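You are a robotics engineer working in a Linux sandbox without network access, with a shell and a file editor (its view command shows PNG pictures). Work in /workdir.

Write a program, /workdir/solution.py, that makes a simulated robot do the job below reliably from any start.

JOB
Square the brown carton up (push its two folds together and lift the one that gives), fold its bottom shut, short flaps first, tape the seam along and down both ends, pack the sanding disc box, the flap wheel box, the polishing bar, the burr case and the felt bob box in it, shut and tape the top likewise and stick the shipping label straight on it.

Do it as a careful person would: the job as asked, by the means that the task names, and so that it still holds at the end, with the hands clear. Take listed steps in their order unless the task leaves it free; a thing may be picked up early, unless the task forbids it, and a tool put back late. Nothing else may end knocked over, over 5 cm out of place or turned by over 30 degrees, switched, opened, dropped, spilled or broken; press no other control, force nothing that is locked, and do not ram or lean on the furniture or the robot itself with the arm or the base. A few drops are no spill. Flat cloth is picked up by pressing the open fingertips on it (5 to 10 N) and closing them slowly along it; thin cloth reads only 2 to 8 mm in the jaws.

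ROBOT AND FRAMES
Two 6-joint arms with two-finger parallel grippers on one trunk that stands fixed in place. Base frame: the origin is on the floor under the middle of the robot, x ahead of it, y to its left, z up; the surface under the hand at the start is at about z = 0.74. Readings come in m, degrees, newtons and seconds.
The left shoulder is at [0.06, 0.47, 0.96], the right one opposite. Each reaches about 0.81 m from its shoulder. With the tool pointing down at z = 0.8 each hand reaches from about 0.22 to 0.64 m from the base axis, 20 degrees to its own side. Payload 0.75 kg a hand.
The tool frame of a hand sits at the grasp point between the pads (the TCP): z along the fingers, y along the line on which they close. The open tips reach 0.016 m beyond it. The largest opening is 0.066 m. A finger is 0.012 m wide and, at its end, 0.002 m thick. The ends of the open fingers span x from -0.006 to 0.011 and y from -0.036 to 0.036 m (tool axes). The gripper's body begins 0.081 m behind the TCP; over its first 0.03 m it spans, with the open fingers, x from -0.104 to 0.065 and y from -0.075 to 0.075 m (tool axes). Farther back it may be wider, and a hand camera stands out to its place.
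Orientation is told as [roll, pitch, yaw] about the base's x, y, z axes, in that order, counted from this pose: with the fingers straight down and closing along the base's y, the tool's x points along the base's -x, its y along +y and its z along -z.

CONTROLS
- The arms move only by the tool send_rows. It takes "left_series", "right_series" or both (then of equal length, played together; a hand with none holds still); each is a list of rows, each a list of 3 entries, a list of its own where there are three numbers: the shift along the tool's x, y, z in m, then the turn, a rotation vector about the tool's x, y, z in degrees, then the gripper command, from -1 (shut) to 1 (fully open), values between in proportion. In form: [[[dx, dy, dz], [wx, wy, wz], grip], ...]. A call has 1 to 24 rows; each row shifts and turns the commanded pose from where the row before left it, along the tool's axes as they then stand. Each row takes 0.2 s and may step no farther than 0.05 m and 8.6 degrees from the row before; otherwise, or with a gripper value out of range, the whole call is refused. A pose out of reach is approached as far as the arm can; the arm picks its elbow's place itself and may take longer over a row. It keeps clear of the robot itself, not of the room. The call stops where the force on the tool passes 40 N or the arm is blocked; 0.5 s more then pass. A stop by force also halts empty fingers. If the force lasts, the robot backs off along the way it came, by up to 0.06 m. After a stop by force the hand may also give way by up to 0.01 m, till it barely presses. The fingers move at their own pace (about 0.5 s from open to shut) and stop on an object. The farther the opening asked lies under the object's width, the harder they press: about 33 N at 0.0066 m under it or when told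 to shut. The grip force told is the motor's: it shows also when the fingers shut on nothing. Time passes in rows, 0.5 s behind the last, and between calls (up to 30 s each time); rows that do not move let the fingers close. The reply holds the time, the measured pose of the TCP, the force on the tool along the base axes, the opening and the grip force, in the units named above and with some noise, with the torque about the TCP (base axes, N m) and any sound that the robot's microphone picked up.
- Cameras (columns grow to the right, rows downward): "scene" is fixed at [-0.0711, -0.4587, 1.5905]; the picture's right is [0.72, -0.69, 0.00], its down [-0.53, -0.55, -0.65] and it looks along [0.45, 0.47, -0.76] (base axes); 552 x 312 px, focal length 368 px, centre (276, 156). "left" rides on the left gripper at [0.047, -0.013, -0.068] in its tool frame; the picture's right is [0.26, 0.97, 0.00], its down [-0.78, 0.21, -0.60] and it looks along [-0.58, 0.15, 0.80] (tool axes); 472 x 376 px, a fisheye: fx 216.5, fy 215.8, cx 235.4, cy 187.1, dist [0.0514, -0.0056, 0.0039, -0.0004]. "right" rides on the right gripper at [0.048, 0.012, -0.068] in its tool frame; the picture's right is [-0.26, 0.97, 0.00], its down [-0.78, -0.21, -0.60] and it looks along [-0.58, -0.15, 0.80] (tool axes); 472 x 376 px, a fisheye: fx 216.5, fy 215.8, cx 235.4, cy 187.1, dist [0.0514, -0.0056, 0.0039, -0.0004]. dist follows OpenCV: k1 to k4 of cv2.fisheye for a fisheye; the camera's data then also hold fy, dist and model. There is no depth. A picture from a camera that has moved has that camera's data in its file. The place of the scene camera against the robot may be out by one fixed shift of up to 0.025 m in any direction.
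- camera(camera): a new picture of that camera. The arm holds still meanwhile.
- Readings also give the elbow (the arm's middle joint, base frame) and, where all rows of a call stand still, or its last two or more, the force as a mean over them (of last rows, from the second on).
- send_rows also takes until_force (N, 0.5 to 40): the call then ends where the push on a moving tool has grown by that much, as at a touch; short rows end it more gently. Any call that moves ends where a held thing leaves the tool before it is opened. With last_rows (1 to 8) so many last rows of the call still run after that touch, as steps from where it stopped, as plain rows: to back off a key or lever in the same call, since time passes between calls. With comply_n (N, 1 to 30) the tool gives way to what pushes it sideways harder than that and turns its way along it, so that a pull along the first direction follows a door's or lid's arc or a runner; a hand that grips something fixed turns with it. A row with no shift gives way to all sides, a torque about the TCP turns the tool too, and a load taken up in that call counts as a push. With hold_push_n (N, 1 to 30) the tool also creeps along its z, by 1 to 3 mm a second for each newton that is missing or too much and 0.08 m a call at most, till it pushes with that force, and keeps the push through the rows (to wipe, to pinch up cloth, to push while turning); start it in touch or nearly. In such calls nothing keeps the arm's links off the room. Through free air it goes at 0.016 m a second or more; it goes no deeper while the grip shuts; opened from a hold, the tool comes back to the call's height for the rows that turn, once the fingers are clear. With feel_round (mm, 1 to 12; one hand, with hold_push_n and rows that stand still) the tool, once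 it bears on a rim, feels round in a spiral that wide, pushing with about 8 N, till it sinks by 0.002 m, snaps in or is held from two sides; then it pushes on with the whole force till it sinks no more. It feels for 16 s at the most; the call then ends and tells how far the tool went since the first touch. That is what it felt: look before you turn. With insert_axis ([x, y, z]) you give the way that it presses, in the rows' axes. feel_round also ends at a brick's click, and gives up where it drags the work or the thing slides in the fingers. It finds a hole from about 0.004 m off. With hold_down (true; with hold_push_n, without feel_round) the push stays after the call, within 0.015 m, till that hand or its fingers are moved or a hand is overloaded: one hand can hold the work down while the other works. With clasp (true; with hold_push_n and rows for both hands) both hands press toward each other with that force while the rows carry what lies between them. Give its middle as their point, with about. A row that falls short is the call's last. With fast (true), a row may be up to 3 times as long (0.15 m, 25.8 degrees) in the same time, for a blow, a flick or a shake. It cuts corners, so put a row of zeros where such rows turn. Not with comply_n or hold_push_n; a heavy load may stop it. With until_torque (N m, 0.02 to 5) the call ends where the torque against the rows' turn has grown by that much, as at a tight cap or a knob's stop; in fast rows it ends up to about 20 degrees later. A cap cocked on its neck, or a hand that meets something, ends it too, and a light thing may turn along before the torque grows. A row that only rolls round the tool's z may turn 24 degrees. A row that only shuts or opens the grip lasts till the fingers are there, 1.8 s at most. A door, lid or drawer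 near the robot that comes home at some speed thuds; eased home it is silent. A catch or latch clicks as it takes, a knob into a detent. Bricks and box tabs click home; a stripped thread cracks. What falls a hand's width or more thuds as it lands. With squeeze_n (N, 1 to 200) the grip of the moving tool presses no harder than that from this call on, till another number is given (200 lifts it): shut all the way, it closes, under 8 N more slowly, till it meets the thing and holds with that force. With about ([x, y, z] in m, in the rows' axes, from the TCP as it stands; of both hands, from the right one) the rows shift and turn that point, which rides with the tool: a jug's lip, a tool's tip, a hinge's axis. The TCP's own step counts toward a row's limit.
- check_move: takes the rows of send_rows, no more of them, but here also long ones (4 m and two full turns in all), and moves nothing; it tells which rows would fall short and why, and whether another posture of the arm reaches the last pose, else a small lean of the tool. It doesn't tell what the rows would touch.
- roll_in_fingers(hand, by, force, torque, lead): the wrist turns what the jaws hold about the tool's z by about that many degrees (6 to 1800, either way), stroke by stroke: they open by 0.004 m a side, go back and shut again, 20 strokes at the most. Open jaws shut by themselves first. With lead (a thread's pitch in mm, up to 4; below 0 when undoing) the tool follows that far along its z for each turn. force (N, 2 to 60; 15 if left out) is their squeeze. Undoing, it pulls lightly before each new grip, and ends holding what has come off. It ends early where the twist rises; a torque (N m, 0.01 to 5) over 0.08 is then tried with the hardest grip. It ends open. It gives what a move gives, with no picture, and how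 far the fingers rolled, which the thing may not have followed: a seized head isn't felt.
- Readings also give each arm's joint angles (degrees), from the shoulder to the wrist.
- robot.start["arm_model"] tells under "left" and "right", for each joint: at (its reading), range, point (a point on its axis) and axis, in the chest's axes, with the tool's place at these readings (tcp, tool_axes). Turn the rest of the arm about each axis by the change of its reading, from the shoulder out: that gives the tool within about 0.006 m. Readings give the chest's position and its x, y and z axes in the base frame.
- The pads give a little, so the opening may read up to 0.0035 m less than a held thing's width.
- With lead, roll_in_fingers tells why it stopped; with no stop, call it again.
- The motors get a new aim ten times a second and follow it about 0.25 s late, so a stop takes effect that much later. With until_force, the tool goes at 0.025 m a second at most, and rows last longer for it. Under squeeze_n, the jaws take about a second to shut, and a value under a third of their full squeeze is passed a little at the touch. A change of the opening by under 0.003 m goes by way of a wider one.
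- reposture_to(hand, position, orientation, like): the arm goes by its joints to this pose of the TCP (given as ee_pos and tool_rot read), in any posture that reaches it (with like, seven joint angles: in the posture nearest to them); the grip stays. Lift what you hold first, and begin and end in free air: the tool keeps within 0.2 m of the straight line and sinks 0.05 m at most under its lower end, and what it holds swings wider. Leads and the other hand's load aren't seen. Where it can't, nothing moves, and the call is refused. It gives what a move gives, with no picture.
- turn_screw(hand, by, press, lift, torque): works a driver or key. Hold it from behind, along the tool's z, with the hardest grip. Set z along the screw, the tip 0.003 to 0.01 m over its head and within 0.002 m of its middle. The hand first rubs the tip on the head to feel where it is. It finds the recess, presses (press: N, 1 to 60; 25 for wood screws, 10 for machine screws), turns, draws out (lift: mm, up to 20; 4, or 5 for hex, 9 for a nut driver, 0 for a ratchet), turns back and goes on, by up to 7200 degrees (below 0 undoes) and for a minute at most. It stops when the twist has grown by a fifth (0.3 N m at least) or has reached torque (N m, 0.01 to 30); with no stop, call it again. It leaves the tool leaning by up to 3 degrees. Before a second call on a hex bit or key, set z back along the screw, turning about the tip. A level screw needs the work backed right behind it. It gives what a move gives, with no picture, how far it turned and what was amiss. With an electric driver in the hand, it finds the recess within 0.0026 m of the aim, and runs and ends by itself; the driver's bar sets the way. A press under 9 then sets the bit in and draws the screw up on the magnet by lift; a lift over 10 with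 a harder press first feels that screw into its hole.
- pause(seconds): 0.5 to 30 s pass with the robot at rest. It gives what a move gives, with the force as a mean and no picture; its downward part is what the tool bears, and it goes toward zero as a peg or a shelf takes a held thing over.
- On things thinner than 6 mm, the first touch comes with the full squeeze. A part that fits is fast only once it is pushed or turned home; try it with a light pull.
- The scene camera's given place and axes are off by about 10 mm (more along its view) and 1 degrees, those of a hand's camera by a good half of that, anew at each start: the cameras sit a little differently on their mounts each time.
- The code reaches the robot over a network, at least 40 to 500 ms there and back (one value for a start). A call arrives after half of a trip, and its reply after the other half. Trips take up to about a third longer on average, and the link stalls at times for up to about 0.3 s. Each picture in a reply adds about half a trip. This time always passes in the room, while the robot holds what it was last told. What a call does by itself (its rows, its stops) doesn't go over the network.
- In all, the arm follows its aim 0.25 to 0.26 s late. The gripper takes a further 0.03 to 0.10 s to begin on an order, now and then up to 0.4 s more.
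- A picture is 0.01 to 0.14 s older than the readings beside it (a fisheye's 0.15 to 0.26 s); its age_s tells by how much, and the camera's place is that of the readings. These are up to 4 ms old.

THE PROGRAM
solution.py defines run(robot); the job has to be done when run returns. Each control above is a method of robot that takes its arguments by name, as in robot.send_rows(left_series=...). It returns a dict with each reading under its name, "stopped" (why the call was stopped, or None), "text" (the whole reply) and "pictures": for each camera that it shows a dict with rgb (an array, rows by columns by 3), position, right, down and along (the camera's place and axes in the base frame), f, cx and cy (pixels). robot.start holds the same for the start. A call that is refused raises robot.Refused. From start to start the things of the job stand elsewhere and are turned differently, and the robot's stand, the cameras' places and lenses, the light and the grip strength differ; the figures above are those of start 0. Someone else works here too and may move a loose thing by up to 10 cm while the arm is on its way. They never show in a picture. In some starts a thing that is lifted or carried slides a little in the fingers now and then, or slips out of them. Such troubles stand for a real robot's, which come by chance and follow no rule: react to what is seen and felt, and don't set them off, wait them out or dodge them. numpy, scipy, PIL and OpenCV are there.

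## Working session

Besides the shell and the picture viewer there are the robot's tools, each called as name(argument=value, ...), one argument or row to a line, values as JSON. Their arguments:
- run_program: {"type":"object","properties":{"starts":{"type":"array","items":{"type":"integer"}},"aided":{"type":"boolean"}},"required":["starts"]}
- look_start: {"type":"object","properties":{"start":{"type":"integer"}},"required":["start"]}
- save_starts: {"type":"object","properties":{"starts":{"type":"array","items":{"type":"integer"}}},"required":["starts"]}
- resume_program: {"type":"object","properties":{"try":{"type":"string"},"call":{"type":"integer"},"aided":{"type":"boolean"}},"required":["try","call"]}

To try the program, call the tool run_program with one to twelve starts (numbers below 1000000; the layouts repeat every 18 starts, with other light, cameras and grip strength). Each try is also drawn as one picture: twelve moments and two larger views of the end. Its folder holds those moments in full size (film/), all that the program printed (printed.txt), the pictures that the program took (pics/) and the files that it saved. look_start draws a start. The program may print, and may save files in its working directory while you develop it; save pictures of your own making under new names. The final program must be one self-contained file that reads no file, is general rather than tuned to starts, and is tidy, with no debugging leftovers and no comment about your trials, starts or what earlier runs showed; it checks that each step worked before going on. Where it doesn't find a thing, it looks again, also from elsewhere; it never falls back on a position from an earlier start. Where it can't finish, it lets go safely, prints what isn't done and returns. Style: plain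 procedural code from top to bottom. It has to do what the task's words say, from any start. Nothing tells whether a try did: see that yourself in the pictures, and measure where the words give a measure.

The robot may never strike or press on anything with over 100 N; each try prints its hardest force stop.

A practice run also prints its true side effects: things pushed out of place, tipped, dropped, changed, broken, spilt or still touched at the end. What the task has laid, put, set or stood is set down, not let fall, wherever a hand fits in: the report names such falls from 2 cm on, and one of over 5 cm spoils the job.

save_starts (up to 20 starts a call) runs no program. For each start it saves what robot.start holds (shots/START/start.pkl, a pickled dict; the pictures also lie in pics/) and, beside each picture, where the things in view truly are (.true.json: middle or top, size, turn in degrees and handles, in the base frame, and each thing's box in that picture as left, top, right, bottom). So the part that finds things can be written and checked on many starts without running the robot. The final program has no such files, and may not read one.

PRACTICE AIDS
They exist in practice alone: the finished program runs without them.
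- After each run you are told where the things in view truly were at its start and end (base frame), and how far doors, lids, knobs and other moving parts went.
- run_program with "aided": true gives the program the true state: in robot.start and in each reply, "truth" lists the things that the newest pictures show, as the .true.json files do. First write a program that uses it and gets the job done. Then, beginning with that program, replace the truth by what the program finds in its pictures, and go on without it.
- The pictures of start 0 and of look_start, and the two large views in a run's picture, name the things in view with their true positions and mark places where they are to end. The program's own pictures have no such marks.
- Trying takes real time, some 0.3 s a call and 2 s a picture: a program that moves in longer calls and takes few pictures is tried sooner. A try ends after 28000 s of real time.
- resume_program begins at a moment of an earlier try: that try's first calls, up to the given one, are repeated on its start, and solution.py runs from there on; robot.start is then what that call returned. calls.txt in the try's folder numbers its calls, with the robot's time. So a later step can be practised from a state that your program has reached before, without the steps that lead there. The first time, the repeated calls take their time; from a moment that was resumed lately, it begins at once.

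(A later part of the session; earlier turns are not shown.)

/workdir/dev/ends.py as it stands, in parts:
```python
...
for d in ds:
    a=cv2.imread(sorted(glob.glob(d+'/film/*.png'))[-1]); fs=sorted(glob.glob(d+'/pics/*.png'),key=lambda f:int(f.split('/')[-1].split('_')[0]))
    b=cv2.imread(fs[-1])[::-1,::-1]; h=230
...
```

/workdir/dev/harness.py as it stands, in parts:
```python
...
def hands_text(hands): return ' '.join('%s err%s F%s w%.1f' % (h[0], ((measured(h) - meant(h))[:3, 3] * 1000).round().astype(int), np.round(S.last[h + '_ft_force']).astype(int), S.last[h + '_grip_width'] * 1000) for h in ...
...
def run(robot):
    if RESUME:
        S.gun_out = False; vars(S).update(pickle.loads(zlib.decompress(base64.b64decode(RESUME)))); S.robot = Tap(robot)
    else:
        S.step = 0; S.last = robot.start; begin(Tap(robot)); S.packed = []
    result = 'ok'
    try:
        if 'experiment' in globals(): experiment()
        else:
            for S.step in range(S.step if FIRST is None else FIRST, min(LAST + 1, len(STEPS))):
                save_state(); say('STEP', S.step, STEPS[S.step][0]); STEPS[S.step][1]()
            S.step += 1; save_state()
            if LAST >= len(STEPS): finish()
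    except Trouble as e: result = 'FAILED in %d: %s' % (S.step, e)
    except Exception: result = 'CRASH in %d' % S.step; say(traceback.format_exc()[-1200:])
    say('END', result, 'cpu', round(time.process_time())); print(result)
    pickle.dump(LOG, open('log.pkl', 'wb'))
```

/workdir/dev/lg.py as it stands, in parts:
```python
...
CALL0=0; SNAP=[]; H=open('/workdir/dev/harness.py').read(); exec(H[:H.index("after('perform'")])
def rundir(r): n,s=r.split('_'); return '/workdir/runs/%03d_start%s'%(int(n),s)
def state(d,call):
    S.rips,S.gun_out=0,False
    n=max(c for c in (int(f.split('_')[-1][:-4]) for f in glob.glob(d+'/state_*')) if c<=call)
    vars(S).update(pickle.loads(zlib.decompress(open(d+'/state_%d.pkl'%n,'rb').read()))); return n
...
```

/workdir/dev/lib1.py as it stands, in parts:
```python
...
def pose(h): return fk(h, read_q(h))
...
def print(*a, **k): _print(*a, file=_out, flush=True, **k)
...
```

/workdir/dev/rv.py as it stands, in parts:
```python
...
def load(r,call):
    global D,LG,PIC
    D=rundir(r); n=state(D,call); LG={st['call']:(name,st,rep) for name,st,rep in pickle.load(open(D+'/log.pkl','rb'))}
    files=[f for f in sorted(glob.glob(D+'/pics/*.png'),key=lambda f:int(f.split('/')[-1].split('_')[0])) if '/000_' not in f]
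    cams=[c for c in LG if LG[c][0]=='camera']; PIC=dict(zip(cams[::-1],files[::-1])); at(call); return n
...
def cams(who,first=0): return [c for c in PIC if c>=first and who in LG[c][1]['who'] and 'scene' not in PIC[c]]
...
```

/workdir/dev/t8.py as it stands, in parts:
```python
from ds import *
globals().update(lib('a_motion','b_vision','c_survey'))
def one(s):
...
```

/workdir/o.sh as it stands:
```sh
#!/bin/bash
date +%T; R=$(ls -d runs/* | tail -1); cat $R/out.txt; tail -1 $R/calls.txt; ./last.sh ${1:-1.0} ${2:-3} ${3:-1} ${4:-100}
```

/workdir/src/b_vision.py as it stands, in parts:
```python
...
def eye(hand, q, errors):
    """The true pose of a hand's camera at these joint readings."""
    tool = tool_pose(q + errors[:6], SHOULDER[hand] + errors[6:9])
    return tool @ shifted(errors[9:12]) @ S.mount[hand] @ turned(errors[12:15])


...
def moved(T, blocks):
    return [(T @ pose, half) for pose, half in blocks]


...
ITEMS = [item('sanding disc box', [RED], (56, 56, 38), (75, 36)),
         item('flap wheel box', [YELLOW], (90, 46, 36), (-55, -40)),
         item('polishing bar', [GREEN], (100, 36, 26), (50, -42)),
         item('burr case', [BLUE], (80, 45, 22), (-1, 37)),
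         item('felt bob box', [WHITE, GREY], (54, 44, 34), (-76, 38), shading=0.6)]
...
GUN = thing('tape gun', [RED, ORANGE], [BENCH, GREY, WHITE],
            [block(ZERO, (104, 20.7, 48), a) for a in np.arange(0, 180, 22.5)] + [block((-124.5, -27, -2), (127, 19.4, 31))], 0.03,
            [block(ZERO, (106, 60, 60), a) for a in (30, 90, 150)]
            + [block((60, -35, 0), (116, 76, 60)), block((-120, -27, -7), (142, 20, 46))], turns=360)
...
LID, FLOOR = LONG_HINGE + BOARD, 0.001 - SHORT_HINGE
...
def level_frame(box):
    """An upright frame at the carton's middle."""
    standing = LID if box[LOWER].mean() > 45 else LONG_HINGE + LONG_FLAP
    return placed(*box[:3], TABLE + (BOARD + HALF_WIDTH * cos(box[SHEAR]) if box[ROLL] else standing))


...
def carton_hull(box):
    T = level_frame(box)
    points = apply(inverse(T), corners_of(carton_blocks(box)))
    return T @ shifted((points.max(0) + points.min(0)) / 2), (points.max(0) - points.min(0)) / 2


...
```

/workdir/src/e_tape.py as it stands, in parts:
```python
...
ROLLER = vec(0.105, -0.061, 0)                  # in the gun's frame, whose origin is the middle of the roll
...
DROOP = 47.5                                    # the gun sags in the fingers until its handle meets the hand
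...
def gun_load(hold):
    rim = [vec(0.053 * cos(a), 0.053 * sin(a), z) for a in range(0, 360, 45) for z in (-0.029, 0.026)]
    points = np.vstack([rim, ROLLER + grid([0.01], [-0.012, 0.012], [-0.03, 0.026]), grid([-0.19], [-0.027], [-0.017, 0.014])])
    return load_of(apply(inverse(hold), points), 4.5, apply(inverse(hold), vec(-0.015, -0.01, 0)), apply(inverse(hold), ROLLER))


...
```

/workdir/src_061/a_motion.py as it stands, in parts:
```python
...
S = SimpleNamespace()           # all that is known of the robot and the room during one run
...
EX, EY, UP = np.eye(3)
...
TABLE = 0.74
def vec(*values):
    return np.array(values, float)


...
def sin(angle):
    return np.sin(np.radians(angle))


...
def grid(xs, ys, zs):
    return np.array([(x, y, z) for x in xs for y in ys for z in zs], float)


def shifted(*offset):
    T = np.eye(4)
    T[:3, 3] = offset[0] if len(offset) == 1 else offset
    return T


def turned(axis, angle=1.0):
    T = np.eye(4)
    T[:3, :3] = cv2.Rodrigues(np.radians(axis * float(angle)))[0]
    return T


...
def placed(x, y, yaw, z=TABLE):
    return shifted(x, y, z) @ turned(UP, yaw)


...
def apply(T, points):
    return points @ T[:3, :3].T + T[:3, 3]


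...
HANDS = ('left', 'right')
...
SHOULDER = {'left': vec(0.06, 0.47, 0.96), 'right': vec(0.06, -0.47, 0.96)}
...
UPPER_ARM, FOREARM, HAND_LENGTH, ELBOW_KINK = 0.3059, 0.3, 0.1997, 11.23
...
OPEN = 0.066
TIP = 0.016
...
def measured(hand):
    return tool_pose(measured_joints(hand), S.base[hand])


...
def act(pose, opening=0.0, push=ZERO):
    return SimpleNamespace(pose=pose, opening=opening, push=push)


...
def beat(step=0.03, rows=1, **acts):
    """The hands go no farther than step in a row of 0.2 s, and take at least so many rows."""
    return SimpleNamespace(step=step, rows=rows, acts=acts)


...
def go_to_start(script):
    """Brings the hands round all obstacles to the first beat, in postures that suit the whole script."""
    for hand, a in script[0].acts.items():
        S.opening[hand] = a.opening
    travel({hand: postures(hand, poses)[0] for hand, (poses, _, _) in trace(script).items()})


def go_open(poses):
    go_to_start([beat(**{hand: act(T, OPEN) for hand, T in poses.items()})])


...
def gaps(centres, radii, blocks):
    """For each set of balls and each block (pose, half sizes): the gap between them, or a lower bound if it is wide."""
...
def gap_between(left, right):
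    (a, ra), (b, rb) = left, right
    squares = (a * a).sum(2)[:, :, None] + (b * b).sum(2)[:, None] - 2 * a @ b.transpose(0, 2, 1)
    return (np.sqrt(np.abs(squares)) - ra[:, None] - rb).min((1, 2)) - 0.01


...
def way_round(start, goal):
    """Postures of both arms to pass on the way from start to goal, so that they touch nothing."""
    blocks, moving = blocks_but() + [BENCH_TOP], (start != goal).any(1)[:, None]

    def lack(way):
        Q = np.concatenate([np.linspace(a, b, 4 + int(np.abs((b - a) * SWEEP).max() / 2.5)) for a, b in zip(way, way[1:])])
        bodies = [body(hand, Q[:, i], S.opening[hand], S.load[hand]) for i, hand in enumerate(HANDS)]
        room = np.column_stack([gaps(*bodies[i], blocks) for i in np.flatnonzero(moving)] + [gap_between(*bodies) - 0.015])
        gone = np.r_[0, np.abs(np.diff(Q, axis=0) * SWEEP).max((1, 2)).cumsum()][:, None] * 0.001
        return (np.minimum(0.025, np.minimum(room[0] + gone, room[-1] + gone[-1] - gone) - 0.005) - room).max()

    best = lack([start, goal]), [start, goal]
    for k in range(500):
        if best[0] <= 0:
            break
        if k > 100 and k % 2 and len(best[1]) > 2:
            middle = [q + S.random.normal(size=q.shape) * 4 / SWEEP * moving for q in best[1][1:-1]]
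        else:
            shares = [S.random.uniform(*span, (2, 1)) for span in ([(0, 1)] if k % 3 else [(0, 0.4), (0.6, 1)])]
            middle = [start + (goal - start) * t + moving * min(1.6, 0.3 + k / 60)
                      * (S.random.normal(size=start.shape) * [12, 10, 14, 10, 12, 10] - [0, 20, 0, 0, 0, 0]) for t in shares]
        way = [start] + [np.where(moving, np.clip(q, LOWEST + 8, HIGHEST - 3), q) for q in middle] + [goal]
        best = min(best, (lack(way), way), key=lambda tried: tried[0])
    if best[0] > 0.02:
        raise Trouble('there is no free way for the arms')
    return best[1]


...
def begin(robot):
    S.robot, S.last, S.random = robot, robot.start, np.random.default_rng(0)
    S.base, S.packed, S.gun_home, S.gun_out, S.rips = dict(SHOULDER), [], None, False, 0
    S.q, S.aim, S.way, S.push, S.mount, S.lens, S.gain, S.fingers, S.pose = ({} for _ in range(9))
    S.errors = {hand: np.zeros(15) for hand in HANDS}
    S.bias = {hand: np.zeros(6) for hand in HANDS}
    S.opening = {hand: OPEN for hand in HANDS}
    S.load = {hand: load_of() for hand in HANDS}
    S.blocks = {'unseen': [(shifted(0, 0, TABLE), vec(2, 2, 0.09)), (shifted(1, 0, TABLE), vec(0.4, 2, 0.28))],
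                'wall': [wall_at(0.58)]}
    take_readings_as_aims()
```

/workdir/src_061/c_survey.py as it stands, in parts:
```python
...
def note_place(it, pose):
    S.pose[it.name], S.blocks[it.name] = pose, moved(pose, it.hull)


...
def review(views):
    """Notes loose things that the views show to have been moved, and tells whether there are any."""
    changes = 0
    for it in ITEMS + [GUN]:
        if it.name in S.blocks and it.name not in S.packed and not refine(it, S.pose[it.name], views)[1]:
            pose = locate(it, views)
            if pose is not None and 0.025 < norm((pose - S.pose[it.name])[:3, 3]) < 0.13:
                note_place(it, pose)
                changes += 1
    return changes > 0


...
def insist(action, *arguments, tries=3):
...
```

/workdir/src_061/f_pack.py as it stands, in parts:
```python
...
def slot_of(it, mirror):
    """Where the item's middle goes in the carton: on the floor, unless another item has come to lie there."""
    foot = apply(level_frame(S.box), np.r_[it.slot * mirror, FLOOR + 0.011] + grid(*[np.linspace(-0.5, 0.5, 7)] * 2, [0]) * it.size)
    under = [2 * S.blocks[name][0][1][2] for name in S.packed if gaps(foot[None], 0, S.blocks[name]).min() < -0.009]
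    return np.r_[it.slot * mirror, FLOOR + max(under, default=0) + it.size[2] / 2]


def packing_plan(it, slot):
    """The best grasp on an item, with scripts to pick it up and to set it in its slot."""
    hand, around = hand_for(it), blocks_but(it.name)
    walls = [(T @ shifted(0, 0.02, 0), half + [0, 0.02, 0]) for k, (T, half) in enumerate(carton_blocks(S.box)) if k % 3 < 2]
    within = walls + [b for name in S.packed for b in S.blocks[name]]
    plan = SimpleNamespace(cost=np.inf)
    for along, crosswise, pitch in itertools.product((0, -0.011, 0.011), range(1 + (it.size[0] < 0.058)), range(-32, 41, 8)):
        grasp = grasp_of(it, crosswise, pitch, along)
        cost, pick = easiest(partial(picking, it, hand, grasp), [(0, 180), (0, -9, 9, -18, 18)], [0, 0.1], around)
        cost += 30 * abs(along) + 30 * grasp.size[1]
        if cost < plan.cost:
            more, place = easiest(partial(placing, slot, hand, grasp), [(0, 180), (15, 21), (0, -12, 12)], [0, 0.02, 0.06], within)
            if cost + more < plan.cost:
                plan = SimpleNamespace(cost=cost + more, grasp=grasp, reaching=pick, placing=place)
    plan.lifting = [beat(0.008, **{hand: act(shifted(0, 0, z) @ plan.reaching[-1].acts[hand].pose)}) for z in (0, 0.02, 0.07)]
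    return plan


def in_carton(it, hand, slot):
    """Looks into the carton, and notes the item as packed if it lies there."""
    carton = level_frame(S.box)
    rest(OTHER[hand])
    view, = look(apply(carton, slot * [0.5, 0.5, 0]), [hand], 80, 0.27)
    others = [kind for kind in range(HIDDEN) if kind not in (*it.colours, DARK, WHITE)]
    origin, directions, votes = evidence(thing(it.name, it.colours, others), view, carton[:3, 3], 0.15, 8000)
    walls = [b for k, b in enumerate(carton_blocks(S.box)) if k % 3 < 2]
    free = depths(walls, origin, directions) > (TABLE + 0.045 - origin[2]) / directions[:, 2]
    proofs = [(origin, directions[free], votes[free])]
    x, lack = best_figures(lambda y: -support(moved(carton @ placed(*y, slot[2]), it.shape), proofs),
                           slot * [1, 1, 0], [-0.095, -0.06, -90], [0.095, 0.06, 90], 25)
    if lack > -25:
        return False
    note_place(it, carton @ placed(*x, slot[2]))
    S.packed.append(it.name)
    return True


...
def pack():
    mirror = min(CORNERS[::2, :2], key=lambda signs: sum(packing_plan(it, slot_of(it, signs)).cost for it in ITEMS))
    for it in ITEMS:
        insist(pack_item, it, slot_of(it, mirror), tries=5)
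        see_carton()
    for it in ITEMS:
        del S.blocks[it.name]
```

View /workdir/view/a.png

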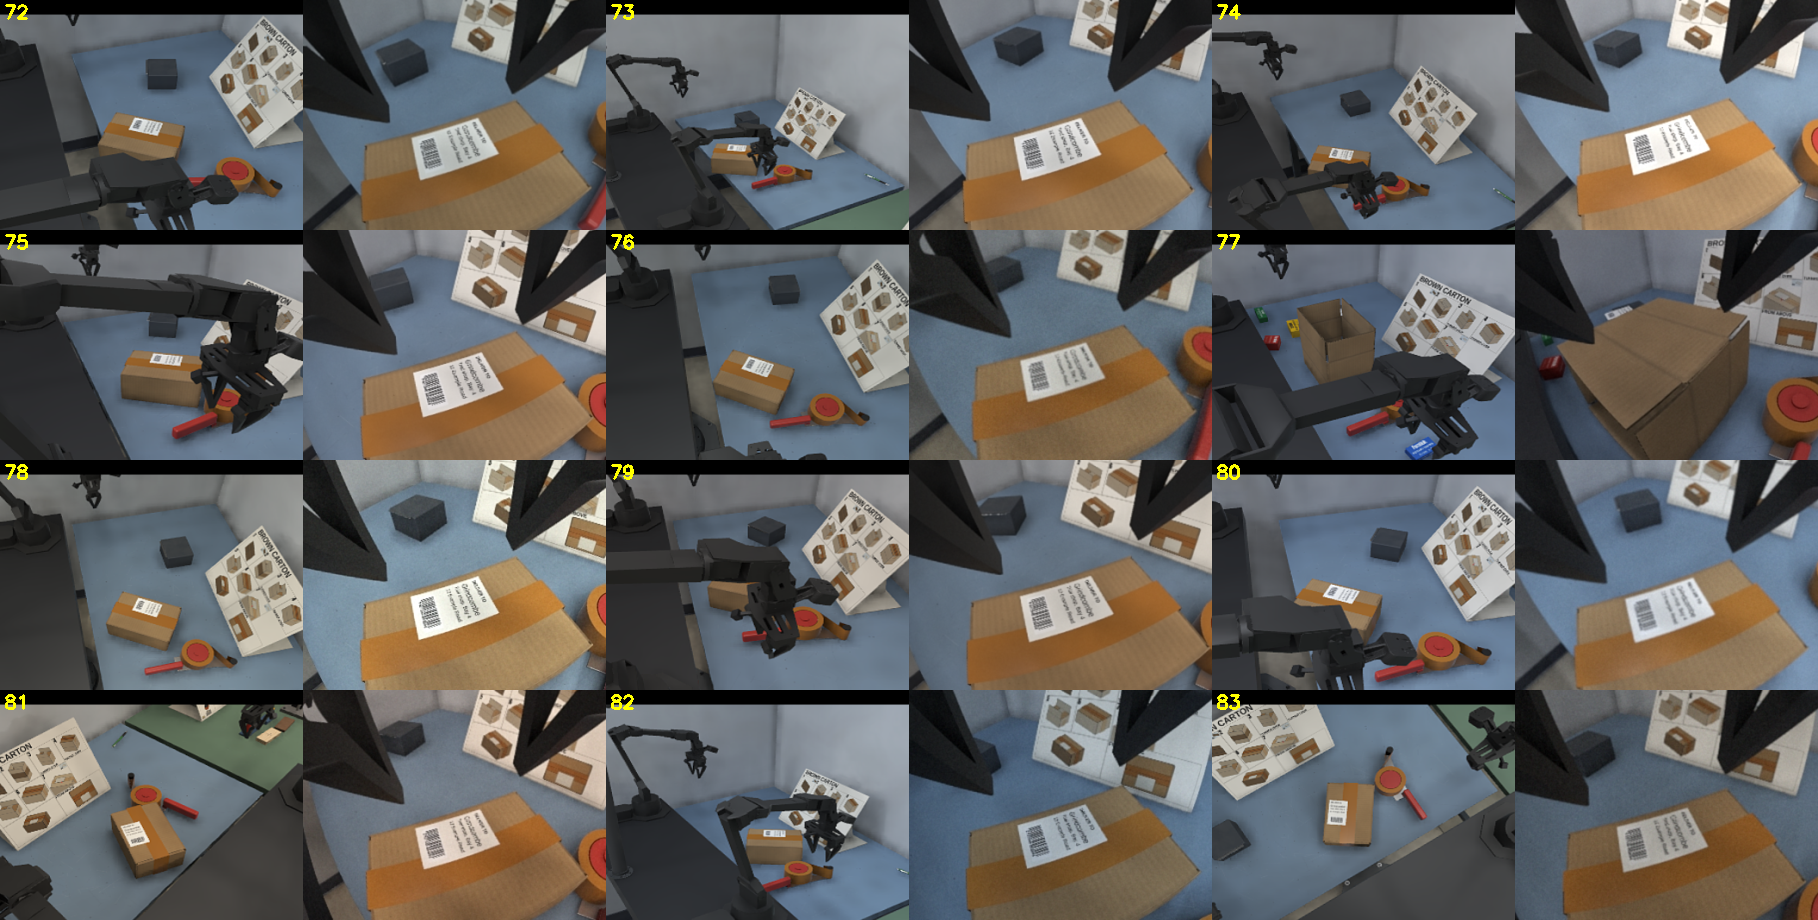

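```bash
cd /workdir && cat > dev/picsat.py <<'E'
"""picsat.py RUN_START first last [cols scale]: the pictures taken in these calls"""
import sys,glob,cv2,numpy as np
n,s=sys.argv[1].split('_'); d='/workdir/runs/%03d_start%s'%(int(n),s)
L=[l.split() for l in open(d+'/calls.txt') if l[0].isdigit()]; cams=[int(l[0]) for l in L if l[3]=='camera']
fs=sorted(glob.glob(d+'/pics/*.png'),key=lambda f:int(f.split('/')[-1].split('_')[0])); P=dict(zip(cams[::-1],fs[::-1]))
cols=int(sys.argv[4]) if sys.argv[4:] else 8; sc=float(sys.argv[5]) if sys.argv[5:] else .45
ims=[]
for c in cams:
    if int(sys.argv[2])<=c<=int(sys.argv[3]):
        im=np.ascontiguousarray(cv2.resize(cv2.imread(P[c]),None,fx=sc,fy=sc,interpolation=cv2.INTER_AREA)[::-1,::-1]); cv2.putText(im,str(c),(3,15),0,.5,(0,255,255),1); ims.append(im)
ims+=[ims[0]*0]*(-len(ims)%cols)
cv2.imwrite('/workdir/view/a.png',np.vstack([np.hstack(ims[i:i+cols]) for i in range(0,len(ims),cols)]))
E
python dev/picsat.py 62_73 262 460 9 .42
```

```text
(no output)
```

View /workdir/view/a.png

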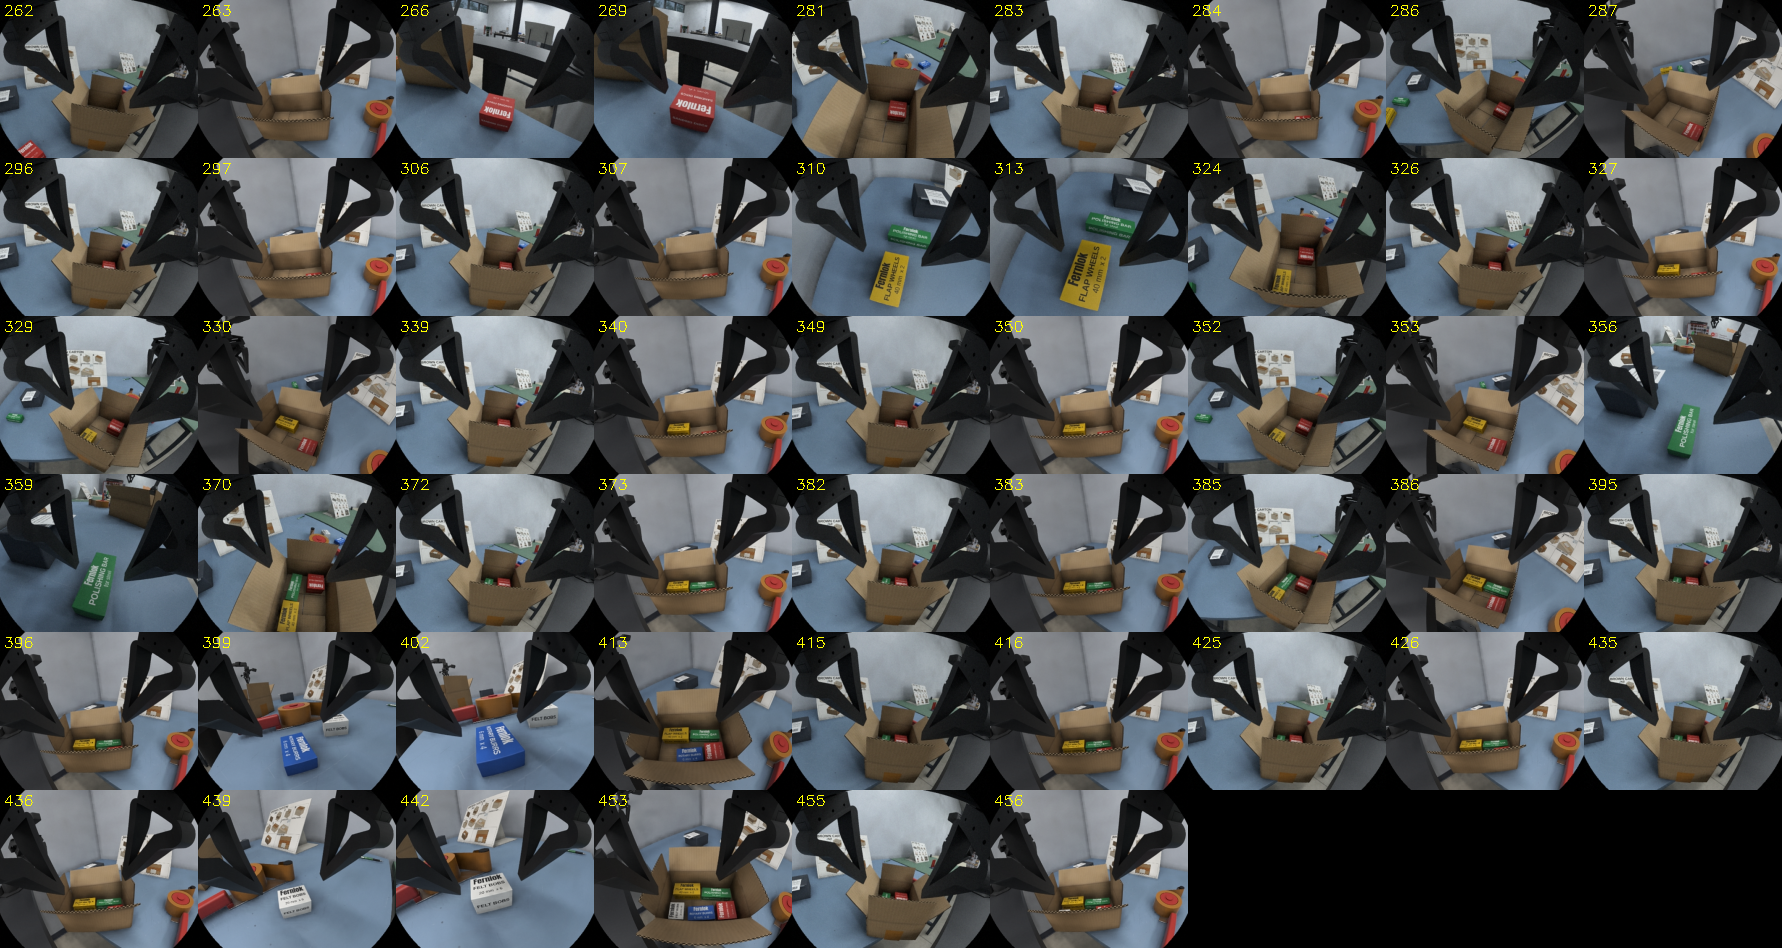

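```bash
cd /workdir && python - <<'E'
import glob,pickle,numpy as np,collections
R=collections.defaultdict(list)
for d in sorted(glob.glob('runs/061_*')):
    for name,st,rep in pickle.load(open(d+'/log.pkl','rb')):
        for h,q in st['q'].items():
            r=.3059*np.sin(np.radians(q[1]+11.23))+.3*np.sin(np.radians(q[1]+q[2]))
            R[(name, 'calibrate' in st['who'])].append(r)
for k,v in R.items(): print(k,len(v),np.percentile(v,[0,.1,.5,2,10,50]).round(3))
E
grep -c . runs/061_start60/out.txt; grep -h -e "out of reach" -e STOP runs/05[5-9]*/out.txt runs/06*/out.txt | cut -c1-110 | head -30
```

```text
('reposture_to', False) 824 [0.079 0.092 0.115 0.185 0.237 0.297]
('send_rows', True) 1096 [0.111 0.128 0.162 0.192 0.259 0.261]
('camera', True) 624 [0.111 0.121 0.146 0.181 0.229 0.261]
('reposture_to', True) 276 [0.151 0.154 0.17  0.219 0.261 0.261]
('send_rows', False) 7032 [-0.031  0.13   0.195  0.226  0.26   0.351]
('camera', False) 1930 [0.187 0.191 0.209 0.222 0.248 0.291]
('pause', False) 152 [0.225 0.229 0.246 0.258 0.352 0.43 ]
223
275 t960 STOP stopped in row 10 (left hand): the held thing left the tool; the commanded pose is now the measu
99 t246 STOP stopped in row 8 (left hand): the force on the tool passed its limit at 40 N (the readings are fr
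122 t302 STOP None t: 303.3 left_ee_pos: [0.2891, 0.1162, 0.7591] left_tool_rot: [41.6, 1.0, 177.3] left_ft_fo
144 t348 STOP stopped in row 5 (left hand): the force on the tool passed its limit at 47 N (the readings are f
206 t652 STOP None t: 654.5 left_ee_pos: [0.3159, 0.4544, 0.999] left_tool_rot: [1.3, 0.7, -1.8] left_ft_force
276 t875 STOP stopped in row 10 (left hand): the held thing left the tool; the commanded pose is now the measu
419 t1252 STOP stopped in row 7 (right hand): the held thing left the tool; the commanded pose is now the meas
513 t1501 STOP stopped in row 7 (right hand): the held thing left the tool; the commanded pose is now the meas
106 t253 STOP stopped in row 8 (left hand): the force on the tool passed its limit at 40 N (the readings are f
246 t776 STOP stopped in row 18 (left hand): the force on the tool passed its limit at 40 N (the readings are 
228 t778 STOP stopped in row 11 (left hand): the held thing left the tool; the commanded pose is now the measu
187 t595 STOP stopped in row 20 (right hand): the held thing left the tool; the commanded pose is now the meas
236 t737 STOP stopped in row 6 (left hand): the force on the tool passed its limit at 43 N (the readings are f
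283 t875 STOP stopped in row 5 (left hand): the force on the tool passed its limit at 45 N (the readings are f
412 t1230 STOP None t: 1236.0 left_ee_pos: [0.3858, 0.0792, 0.8391] left_tool_rot: [-1.4, 1.1, 9.3] left_ft_fo
373 t1219 STOP None t: 1224.5 left_ee_pos: [0.3795, 0.0768, 0.841] left_tool_rot: [0.4, 1.4, 15.2] left_ft_for
266 t958 STOP stopped in row 10 (left hand): the held thing left the tool; the commanded pose is now the measu
172 t551 STOP stopped in row 16 (right hand): the force on the tool passed its limit at 44 N (the readings are
88 t225 STOP stopped in row 10 (right hand): the force on the tool passed its limit at 42 N (the readings are 
262 t917 STOP stopped in row 10 (left hand): the held thing left the tool; the commanded pose is now the measu
```

```bash
cd /workdir && python - <<'E'
from rep import *
rep('a_motion',
'''        room = np.column_stack([gaps(*bodies[i], blocks) for i in np.flatnonzero(moving)] + [gap_between(*bodies) - 0.015])
''','''        ahead = UPPER_ARM * sin(Q[..., 1] + ELBOW_KINK) + FOREARM * sin(Q[..., 1] + Q[..., 2])
        room = np.column_stack([*(gaps(*bodies[i], blocks) for i in np.flatnonzero(moving)),
                                gap_between(*bodies) - 0.015, (ahead - 0.05) / 2])
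''',
'''so that they touch nothing."""''','''so that they touch nothing.

    The wrists stay ahead of the shoulders, as an arm cannot follow its rows right over its own axis.
    """''',
'dict(SHOULDER), [], None','dict(SHOULDER), {}, None',
'''    go_to_start([beat(**{hand: act(T, OPEN) for hand, T in poses.items()})])''','''    insist(go_to_start, [beat(**{hand: act(T, OPEN) for hand, T in poses.items()})])''')
rep('c_survey','if it.name in S.blocks and it.name not in S.packed and not','if it.name in S.blocks and not')
rep('f_pack',
'''    foot = apply(level_frame(S.box), np.r_[it.slot * mirror, FLOOR + 0.011] + grid(*[np.linspace(-0.5, 0.5, 7)] * 2, [0]) * it.size)
    under = [2 * S.blocks[name][0][1][2] for name in S.packed if gaps(foot[None], 0, S.blocks[name]).min() < -0.009]
''','''    foot = np.r_[it.slot * mirror, FLOOR + 0.011] + grid(*[np.linspace(-0.5, 0.5, 7)] * 2, [0]) * it.size
    under = [2 * half[2] for T, half in S.packed.values() if gaps(foot[None], 0, [(T, half)]).min() < -0.009]
''',
'walls + [b for name in S.packed for b in S.blocks[name]]','walls + moved(level_frame(S.box), S.packed.values())',
'''    note_place(it, carton @ placed(*x, slot[2]))
    S.packed.append(it.name)
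''','''    S.packed[it.name] = placed(*x, slot[2]), it.size / 2
''',
'''    for it in ITEMS:
        del S.blocks[it.name]
''','')
E
tail -8 src/f_pack.py; sed -i 's/; S.packed = \[\]//' dev/harness.py; grep -n "S.packed" src/*.py dev/harness.py; sed -n 8,30p runs/061_start61/out.txt | cut -c1-200; python dev/lg.py 61_61 86 90 | cut -c1-250
```

```text
        raise Trouble('the %s is not in the carton' % it.name)


def pack():
    mirror = min(CORNERS[::2, :2], key=lambda signs: sum(packing_plan(it, slot_of(it, signs)).cost for it in ITEMS))
    for it in ITEMS:
        insist(pack_item, it, slot_of(it, mirror), tries=5)
        see_carton()
src/a_motion.py:581:    S.base, S.packed, S.gun_home, S.gun_out, S.rips = dict(SHOULDER), {}, None, False, 0
src/d_carton.py:164:        manner, heights = (0.002, 7, 0.05) if S.packed else (0.008, 5, 0.05), (0.004, 0.028)
src/f_pack.py:41:    under = [2 * half[2] for T, half in S.packed.values() if gaps(foot[None], 0, [(T, half)]).min() < -0.009]
src/f_pack.py:49:    within = walls + moved(level_frame(S.box), S.packed.values())
src/f_pack.py:77:    S.packed[it.name] = placed(*x, slot[2]), it.size / 2
src/f_pack.py:87:    items = [corners_of(S.blocks[it.name]) for it in ITEMS if it.name not in S.packed]
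83 t185    place flap wheel box [0.376 0.422 0.758] -6 err [ 2.5 -1.   0. ] 0.3 tilt 0
83 t185    place polishing bar [0.586 0.163 0.753] 66 err [ 0.3 -1.2  0. ] 0.3 tilt 0
83 t185    place burr case [ 0.389 -0.425  0.751] 13 err [-0.8 -0.6  0. ] 0.0 tilt 0
83 t185    place felt bob box [ 0.338 -0.503  0.757] -13 err [-0.8 -1.2  0. ] -0.3 tilt 0
83 t185 STEP 1 squaring the carton up
87 t225    open_carton l err[-2  1 -1] F[ 0 -1  2] w0.0 r err[-4  0  1] F[2 2 1] w0.0 |  
88 t225 STOP stopped in row 10 (right hand): the force on the tool passed its limit at 42 N (the readings are from after the stop); the commanded pose is now the measured one t: 227.7 left_ee_pos: [0.
88 t227 TROUBLE an arm was stopped on its way ['open_carton', 'work', 'carry_out', 'perform', 'play']
90 t232    back_off l err[ 1 -4 11] F[ 0 -1 -4] w0.0 | (318.5 0.0 746) yaw -88.3 tilt 1 wall 2.0 b[0 0 0 0] t[0? 0 0 0] 
92 t236    back_off r err[ 0 -1  6] F[ 0  0 -3] w0.0 | (318.0 0.0 746) yaw -88.3 tilt 0 wall 2.0 b[0 0 0 0?] t[0? 0 0 0?] 
96 t240    agreement 1.00 1.43
96 t240  SEEN (319.2 -0.5) yaw -88.6 wall 2 up[0 0 0 0] low[0 0 0 0] roll 90 cpu 5
96 t240  TRUE (318.0 0.0 746) yaw -88.3 tilt 0 wall 2.0 b[0 0 0 0] t[0? 0 0 0]
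103 t261    open_carton l err[0 0 0] F[-2  2  3] w0.0 r err[1 0 1] F[1 2 1] w65.9 |  
104 t263    open_carton l err[2 0 0] F[-4  4  8] w0.0 r err[ 0 -1  2] F[-4 -7 18] w65.9 |  
105 t265    open_carton l err[ 2 -1 -1] F[-4  0  7] w0.0 r err[0 0 0] F[ 0 -2 -4] w65.9 |  
106 t267    open_carton l err[6 0 0] F[-4 24  1] w0.0 r err[3 1 2] F[ -4 -28   3] w65.9 | (321.0 6.0 747) yaw -88.3 tilt 0 wall 2.5999999999999943 b[0? 0 0 0] t[0? 0 0 0] 
107 t271    open_carton l err[9 0 1] F[ 1 10  0] w0.0 r err[4 2 5] F[  0 -10  -1] w65.9 | (323.5 13.5 778) yaw -88.9 tilt 0 wall 27.30000000000001 b[0? 0 0 0] t[0? 0 0 0] 
110 t285    open_carton l err[1 1 2] F[ 1 -2 -2] w0.0 r err[ 3 -3  5] F[ -5 -13  18] w65.5 | (320.5 32.0 796) yaw -89.4 tilt 0 wall 135.0 b[0? 0 0 0] t[0? 0 0 0] 
112 t310    open_carton r err[0 2 0] F[ 3  5 -1] w65.9 | (318.0 -23.5 818) yaw -89.4 tilt 0 wall 92.7 b[0? 0 0 0] t[0? 0 0 0] 
117 t318    agreement 0.98 1.48
117 t318  SEEN (319.7 -22.8) yaw -89.7 wall 93 up[0 0 0 0] low[1 2 0 0] roll 90 cpu 6
117 t318  TRUE (318.0 -23.5 818) yaw -89.4 tilt 0 wall 92.7 b[0 0 0 0] t[0? 0 0 0]
86 223.6 travel l err[-1  0 -2] F[-2  3  2] w0.0 r err[-3  2 -1] F[-3 -4  0] w0.0 | (313.5 -0.5 746) yaw -88.3 tilt 0 wall 2.0 b[0 0 0 0?] t[0? 0 0 0?] 
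87 225.1 open_carton l err[-2  1 -1] F[ 0 -1  2] w0.0 r err[-4  0  1] F[2 2 1] w0.0 | (313.5 -0.5 746) yaw -88.3 tilt 0 wall 2.0 b[0 0 0 0] t[0? 0 0 0] 
88 227.7 open_carton l err[-44 -16 -71] F[ 4 -2  4] w0.0 r err[-23 -17 -66] F[3 2 6] w0.8 | (318.0 0.5 746) yaw -87.7 tilt 0 wall 2.0 b[0 0 0 0] t[0? 0 0 0] 
89 230.0 wait l err[0 0 0] F[ 3 -3  1] w0.0 r err[0 0 0] F[3 4 4] w0.4 | (318.0 0.5 746) yaw -87.7 tilt 0 wall 2.0 b[0 0 0? 0] t[0? 0 0? 0] 
90 232.7 back_off l err[ 1 -4 11] F[ 0 -1 -4] w0.0 r err[-2 -1 -1] F[2 2 0] w0.0 | (318.5 0.0 746) yaw -88.3 tilt 1 wall 2.0 b[0 0 0 0] t[0? 0 0 0] 
```

```bash
cd /workdir && awk '$1>=430 && $1<=470' runs/061_start67/out.txt | cut -c1-330; cat dev/gap.py
```

```text
431 t1484    agreement 0.83 1.56
431 t1484  SEEN (419.1 -44.5) yaw -35.5 wall 90 up[91 84 52 56] low[90 90 90 90] roll 0 cpu 26
431 t1484  TRUE (417.5 -47.5 790) yaw -34.8 tilt 90 wall 89.8 b[89? 89 90 90?] t[87 87 52 52]
433 t1504    place tape gun [ 0.404 -0.204  0.77 ] -3
435 t1509    reach_for r err[0 1 2] F[ 0 -1  2] w49.6 |  
437 t1511    reach_for r err[ 0  0 -1] F[0 1 2] w49.6 |  
439 t1518    take_gun r err[ 1 -2 -3] F[ 0  0 -8] w21.8 | (421.5 -43.5 790) yaw -31.9 tilt 90 wall 89.8 b[89 89 90 90?] t[87 87 52 52] 
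440 t1520    take_gun r err[3 0 1] F[ 1  1 -8] w22.1 | (424.5 -40.5 790) yaw -29.4 tilt 90 wall 89.8 b[89 89 90 90?] t[87 87 52 52] roller[ 215 -123   34] meas[ 213 -124   33] aim[ 218 -113   65] lead 38 tilt 44 droop-0.3 pry+0.1 c[ 1 -1  2] M[-0.   0.1  0. ]
444 t1530    hold [-1.  0. -0.] -0.0 est [159.  13.  42.] roller[159   7  39] meas[159  13  43] aim[163  24  60] lead -2 tilt -2 droop-0.9 pry-0.4 c[3 1 5] M[-0.  0. -0.]
446 t1534    lay_tape l err[ 0 -1  1] F[ 1 -1  3] w66.1 r err[ 1 -1  5] F[ 1  1 -2] w21.8 |  roller[141   1  14] meas[143   8  17] aim[145  15  27] lead -6 tilt -2 droop-1.0 pry-0.6 c[3 0 5] M[-0.1 -0.1 -0.1]
452 t1564    lay_tape l err[-1 -1 -2] F[ 1  0 24] w40.0 r err[-1 -1 -2] F[ 0 -8 -5] w21.6 | (424.5 -40.5 790)? yaw -29.4 tilt 90 wall 89.9 b[89? 89 90 90] t[90 90 53 90] roller[-133   -5   55] meas[-133   16   58] aim[-131   25   78] lead 49 tilt 5 droop-5.6 pry-0.9 c[ 2 -1  8] M[ 0.   0.1 -0.4]
453 t1568    lay_tape l err[ 2 -1 -2] F[-1  1 -3] w40.0 r err[-1  2 -3] F[ 0  1 -6] w21.8 | (424.5 -40.5 790)? yaw -29.4 tilt 90 wall 89.9 b[89? 89 90 90] t[87 87 53 53] roller[-183   -4  105] meas[-177   12  108] aim[-175   20  152] lead 8 tilt 3 droop-3.9 pry-2.2 c[ 4 -1  7] M[-0.   0.2 -0.2]
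457 t1586    put_gun_back r err[0 0 1] F[ 0  0 -2] w21.8 |  roller[ 208 -123  -12] meas[ 200 -119   -8] aim[ 199 -113   -4] lead 37 tilt 43 droop+0.1 pry-1.8 c[ 7 -3  1] M[-0.1  0.4 -0.1]
459 t1592    put_gun_back r err[1 0 1] F[ 0 -1  0] w22.1 | (424.5 -40.5 790) yaw -29.4 tilt 90 wall 89.9 b[89 89 90 90?] t[87 87 53 53] roller[ 196 -125  -37] meas[ 152 -156 -164] aim[ 149 -152 -164] lead 87 tilt 89 droop-44.9 pry-0.0 c[-22  -1  33] M[-0.1  0.  -0.2]
460 t1594    place tape gun [ 0.402 -0.2    0.77 ] 1
461 t1596    put_gun_back r err[-2  1 -4] F[ 1  0 -3] w65.8 | (424.5 -40.5 790) yaw -29.4 tilt 90 wall 89.9 b[89 89 90 90?] t[87 87 53 53?] 
464 t1601    agreement 0.82 1.40
467 t1612    agreement 0.82 1.44
467 t1612  SEEN (426.6 -37.0) yaw -30.2 wall 90 up[92 84 53 57] low[90 90 90 90] roll 0 cpu 18
467 t1612  TRUE (424.5 -40.5 790) yaw -29.4 tilt 90 wall 89.9 b[89? 89 90 90?] t[87 87 53 53]
467 t1612  TAPED False
469 t1626    place tape gun [ 0.404 -0.2    0.77 ] 0
def near(r,calls,hand='left'):
    load(r,calls[0])
    for c in calls:
        at(c); q=measured_joints(hand); C,R=body(hand,q[None],LG[c][2][hand+'_grip_width'],load_of()); out=[]
        for name,bl in [('robot%d'%i,[b]) for i,b in enumerate(ROBOT_PARTS)]+list(S.blocks.items())+[('table',[BENCH_TOP])]:
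            g=[gaps(C[:,i:i+1],R[i],bl).min() for i in range(len(R))]; i=int(np.argmin(g))
            if g[i]<.03: out.append('%s %.0f(#%d)'%(name,g[i]*1000,i))
        print(c,q.round(),(measured_joints(hand)-S.q[hand]).round(1),measured(hand)[:3,3].round(3),'wrist',links(q,S.base[hand])[1].round(3),S.last[hand+'_ft_force'],S.last[hand+'_ft_torque'],out)
```

```bash
cd /workdir && cat dev/lg.py | head -30; python dev/rv.py dev/gap.py "near('61_61',[87,88],'right')"; cat > dev/sweep.py <<'E'
def swept_pts(P):
    pivot=ROLLER-.03*UP
    return np.vstack([apply(P@shifted(pivot)@turned(EY,a)@shifted(-pivot),gun_load(np.eye(4)).points) for a in np.linspace(0,DROOP,8)])
def sweeps(pat):
    for d in sorted(glob.glob('/workdir/runs/'+pat)):
        L=open(d+'/out.txt').read().splitlines(); out=[]; last=None
        for i,l in enumerate(L):
            if ' TRUE' in l and 'yaw' in l: last=float(l.split('yaw')[1].split()[0])
            if 'take_gun r' in l and 'roller' in l:
                state(d,int(l.split()[0])); g=gaps(swept_pts(S.pose[GUN.name])[None],0,[carton_hull(S.box)]).min()
                out.append('%s gap %.0f dyaw %.1f'%(l.split()[0],g*1000,float(l.split('yaw')[1].split()[0])-last))
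        print(d[-11:],int(d.split('start')[-1])%18,S.pose[GUN.name][:2,3].round(2),out)
E
python dev/rv.py dev/sweep.py "sweeps('061*'); sweeps('05[78]*')"
```

```text
# lg.py run_start first last : per-call hand state + true box
import sys; A=sys.argv[1:]
exec(open('/workdir/dev/ds.py').read().replace("if os.path.exists('/workdir/view/a.png'): os.remove('/workdir/view/a.png')",''))
for f in sorted(glob.glob('/workdir/src/[a-w]_*.py')): exec(compile(open(f).read(),f,'exec'))
CALL0=0; SNAP=[]; H=open('/workdir/dev/harness.py').read(); exec(H[:H.index("after('perform'")])
def rundir(r): n,s=r.split('_'); return '/workdir/runs/%03d_start%s'%(int(n),s)
def state(d,call):
    S.rips,S.gun_out=0,False
    n=max(c for c in (int(f.split('_')[-1][:-4]) for f in glob.glob(d+'/state_*')) if c<=call)
    vars(S).update(pickle.loads(zlib.decompress(open(d+'/state_%d.pkl'%n,'rb').read()))); return n
if __name__=='__main__':
    d=rundir(A[0]); n0=state(d,int(A[1]))
    for name,st,r in pickle.load(open(d+'/log.pkl','rb')):
        N[0]=st['call']; TRUTH.update({t['name']:dict(t,call=N[0]) for t in r.get('truth',[])})
        if N[0]==n0 and 'common' not in vars(S): S.common=np.r_[((np.array(TRUTH['brown carton']['centre'])+TRUTH['brown carton back wall']['centre'])/2)[:2]-S.box[:2],0]
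        if 'g' in A: S.load['right']=gun_load(gun_hold())
        if int(A[1])<=N[0]<=int(A[2]) and 't' in r:
            S.last=r; S.q=st['q']; S.aim=st['aim']; print(N[0],r['t'],[w for w in st['who'] if w not in('wrapped','call','play','perform','work','carry_out')][-1],*([gun_text(),np.round(r['right_ft_force']),r['right_grip_width']] if 'g' in A else [hands_text(['right']),S.q['right'].round(),(measured_joints('right')-S.q['right']).round(1),[TRUTH.get('red tape gun',{}).get(k) for k in ('centre','yaw','tilt')]] if 'r' in A else [hands_text(['left']),S.q['left'].round(),(measured_joints('left')-S.q['left']).round(1)] if 'l' in A else [hands_text(HANDS),'|',true_box()]),r.get('heard') or '')
87 [ 54.  29. 107.   0.  34.  -0.] [ 0.3 -0.4  0.4  0.3 -0.  -0.1] [ 0.318 -0.112  0.783] wrist [ 0.298 -0.141  0.98 ] [2.0, 1.7, 1.1] [-0.13, 0.05, -0.01] ['carton 14(#2)', 'table 26(#2)']
88 [ 53.  31. 107.   0.  33.  -0.] [  1.    4.3   8.7   0.2 -12.9  -0.3] [ 0.324 -0.114  0.771] wrist [ 0.304 -0.141  0.967] [3.4, 2.1, 6.2] [-0.2, 0.06, 0.02] ['carton 1(#2)', 'table 14(#2)']
061_start60 6 [ 0.55 -0.2 ] ['181 gap 78 dyaw 0.0', '427 gap 49 dyaw 0.0']
061_start61 7 [ 0.52 -0.24] ['183 gap 67 dyaw 0.0', '425 gap 36 dyaw 0.0']
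061_start62 8 [ 0.64 -0.27] ['166 gap 108 dyaw 0.0', '452 gap 110 dyaw 0.0']
061_start63 9 [ 0.49 -0.14] ['187 gap 30 dyaw 0.0', '452 gap 19 dyaw 0.0']
061_start64 10 [ 0.39 -0.26] ['163 gap 16 dyaw 0.0', '423 gap 11 dyaw 0.0']
061_start65 11 [ 0.45 -0.26] ['160 gap 37 dyaw 0.0', '432 gap 13 dyaw 0.0']
061_start66 12 [ 0.54 -0.17] ['185 gap 83 dyaw 0.0', '454 gap 64 dyaw 0.0']
061_start67 13 [ 0.4 -0.2] ['178 gap 14 dyaw 0.0', '440 gap -12 dyaw 5.4', '478 gap -9 dyaw 1.3']
061_start68 14 [ 0.4  -0.26] ['169 gap 22 dyaw 0.0', '428 gap 17 dyaw 0.0', '454 gap 17 dyaw 0.0']
061_start69 15 [ 0.4  -0.19] ['196 gap 10 dyaw 0.0', '453 gap 3 dyaw 0.0']
061_start70 16 [ 0.42 -0.22] ['174 gap 28 dyaw 0.0', '435 gap -3 dyaw 0.8']
061_start71 17 [ 0.55 -0.25] ['179 gap 41 dyaw 0.0', '432 gap 67 dyaw 0.0']
057_start13 13 [ 0.4 -0.2] ['168 gap 9 dyaw 0.0', '397 gap 5 dyaw 0.0']
057_start16 16 [ 0.42 -0.22] ['166 gap 23 dyaw 0.0', '422 gap 19 dyaw 0.0']
057_start28 10 [ 0.39 -0.26] ['169 gap 15 dyaw 0.0']
057_start38 2 [ 0.55 -0.26] ['173 gap 67 dyaw 0.0', '420 gap 55 dyaw 0.0']
057_start39 3 [ 0.51 -0.23] ['177 gap 40 dyaw 0.0', '436 gap 37 dyaw 0.0']
057_start42 6 [ 0.55 -0.21] ['168 gap 87 dyaw 0.0', '415 gap 35 dyaw 0.0']
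057_start47 11 [ 0.45 -0.25] ['159 gap 37 dyaw 0.0', '383 gap 18 dyaw 0.0']
/057_start5 5 [ 0.46 -0.18] ['166 gap 23 dyaw 0.0', '469 gap -2 dyaw 0.0']
057_start50 14 [ 0.4  -0.26] ['165 gap 20 dyaw 0.0', '419 gap 8 dyaw 0.0']
057_start53 17 [ 0.55 -0.25] ['169 gap 52 dyaw 0.0', '438 gap 63 dyaw 0.0']
058_start47 11 [ 0.55 -0.25] []
```

```bash
cd /workdir; cat > dev/drags.py <<'E'
def drags(pat):
    for d in sorted(glob.glob('/workdir/runs/'+pat)):
        if not os.path.exists(d+'/log.pkl'): continue
        for name,st,r in pickle.load(open(d+'/log.pkl','rb')):
            if 'open_carton' in st['who'] and name=='send_rows' and st['opening']['right']==0 and (st['push']['right'][2]<-4 or r['stopped']):
                state(d,st['call']); S.last=r; S.q=st['q']
                print(d[-11:],st['call'],[round((apply(measured(h),vec(.0085,0,TIP))[2]-TABLE)*1000,1) for h in HANDS],hands_text(HANDS),r['stopped'] and r['stopped'][:90])
E
python dev/rv.py dev/drags.py "drags('05[5-9]*'); drags('061*')"
```

```text
061_start61 88 [np.float64(9.5), np.float64(13.5)] l err[-44 -16 -71] F[ 4 -2  4] w0.0 r err[-23 -17 -66] F[3 2 6] w0.8 stopped in row 10 (right hand): the force on the tool passed its limit at 42 N (the readin
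```

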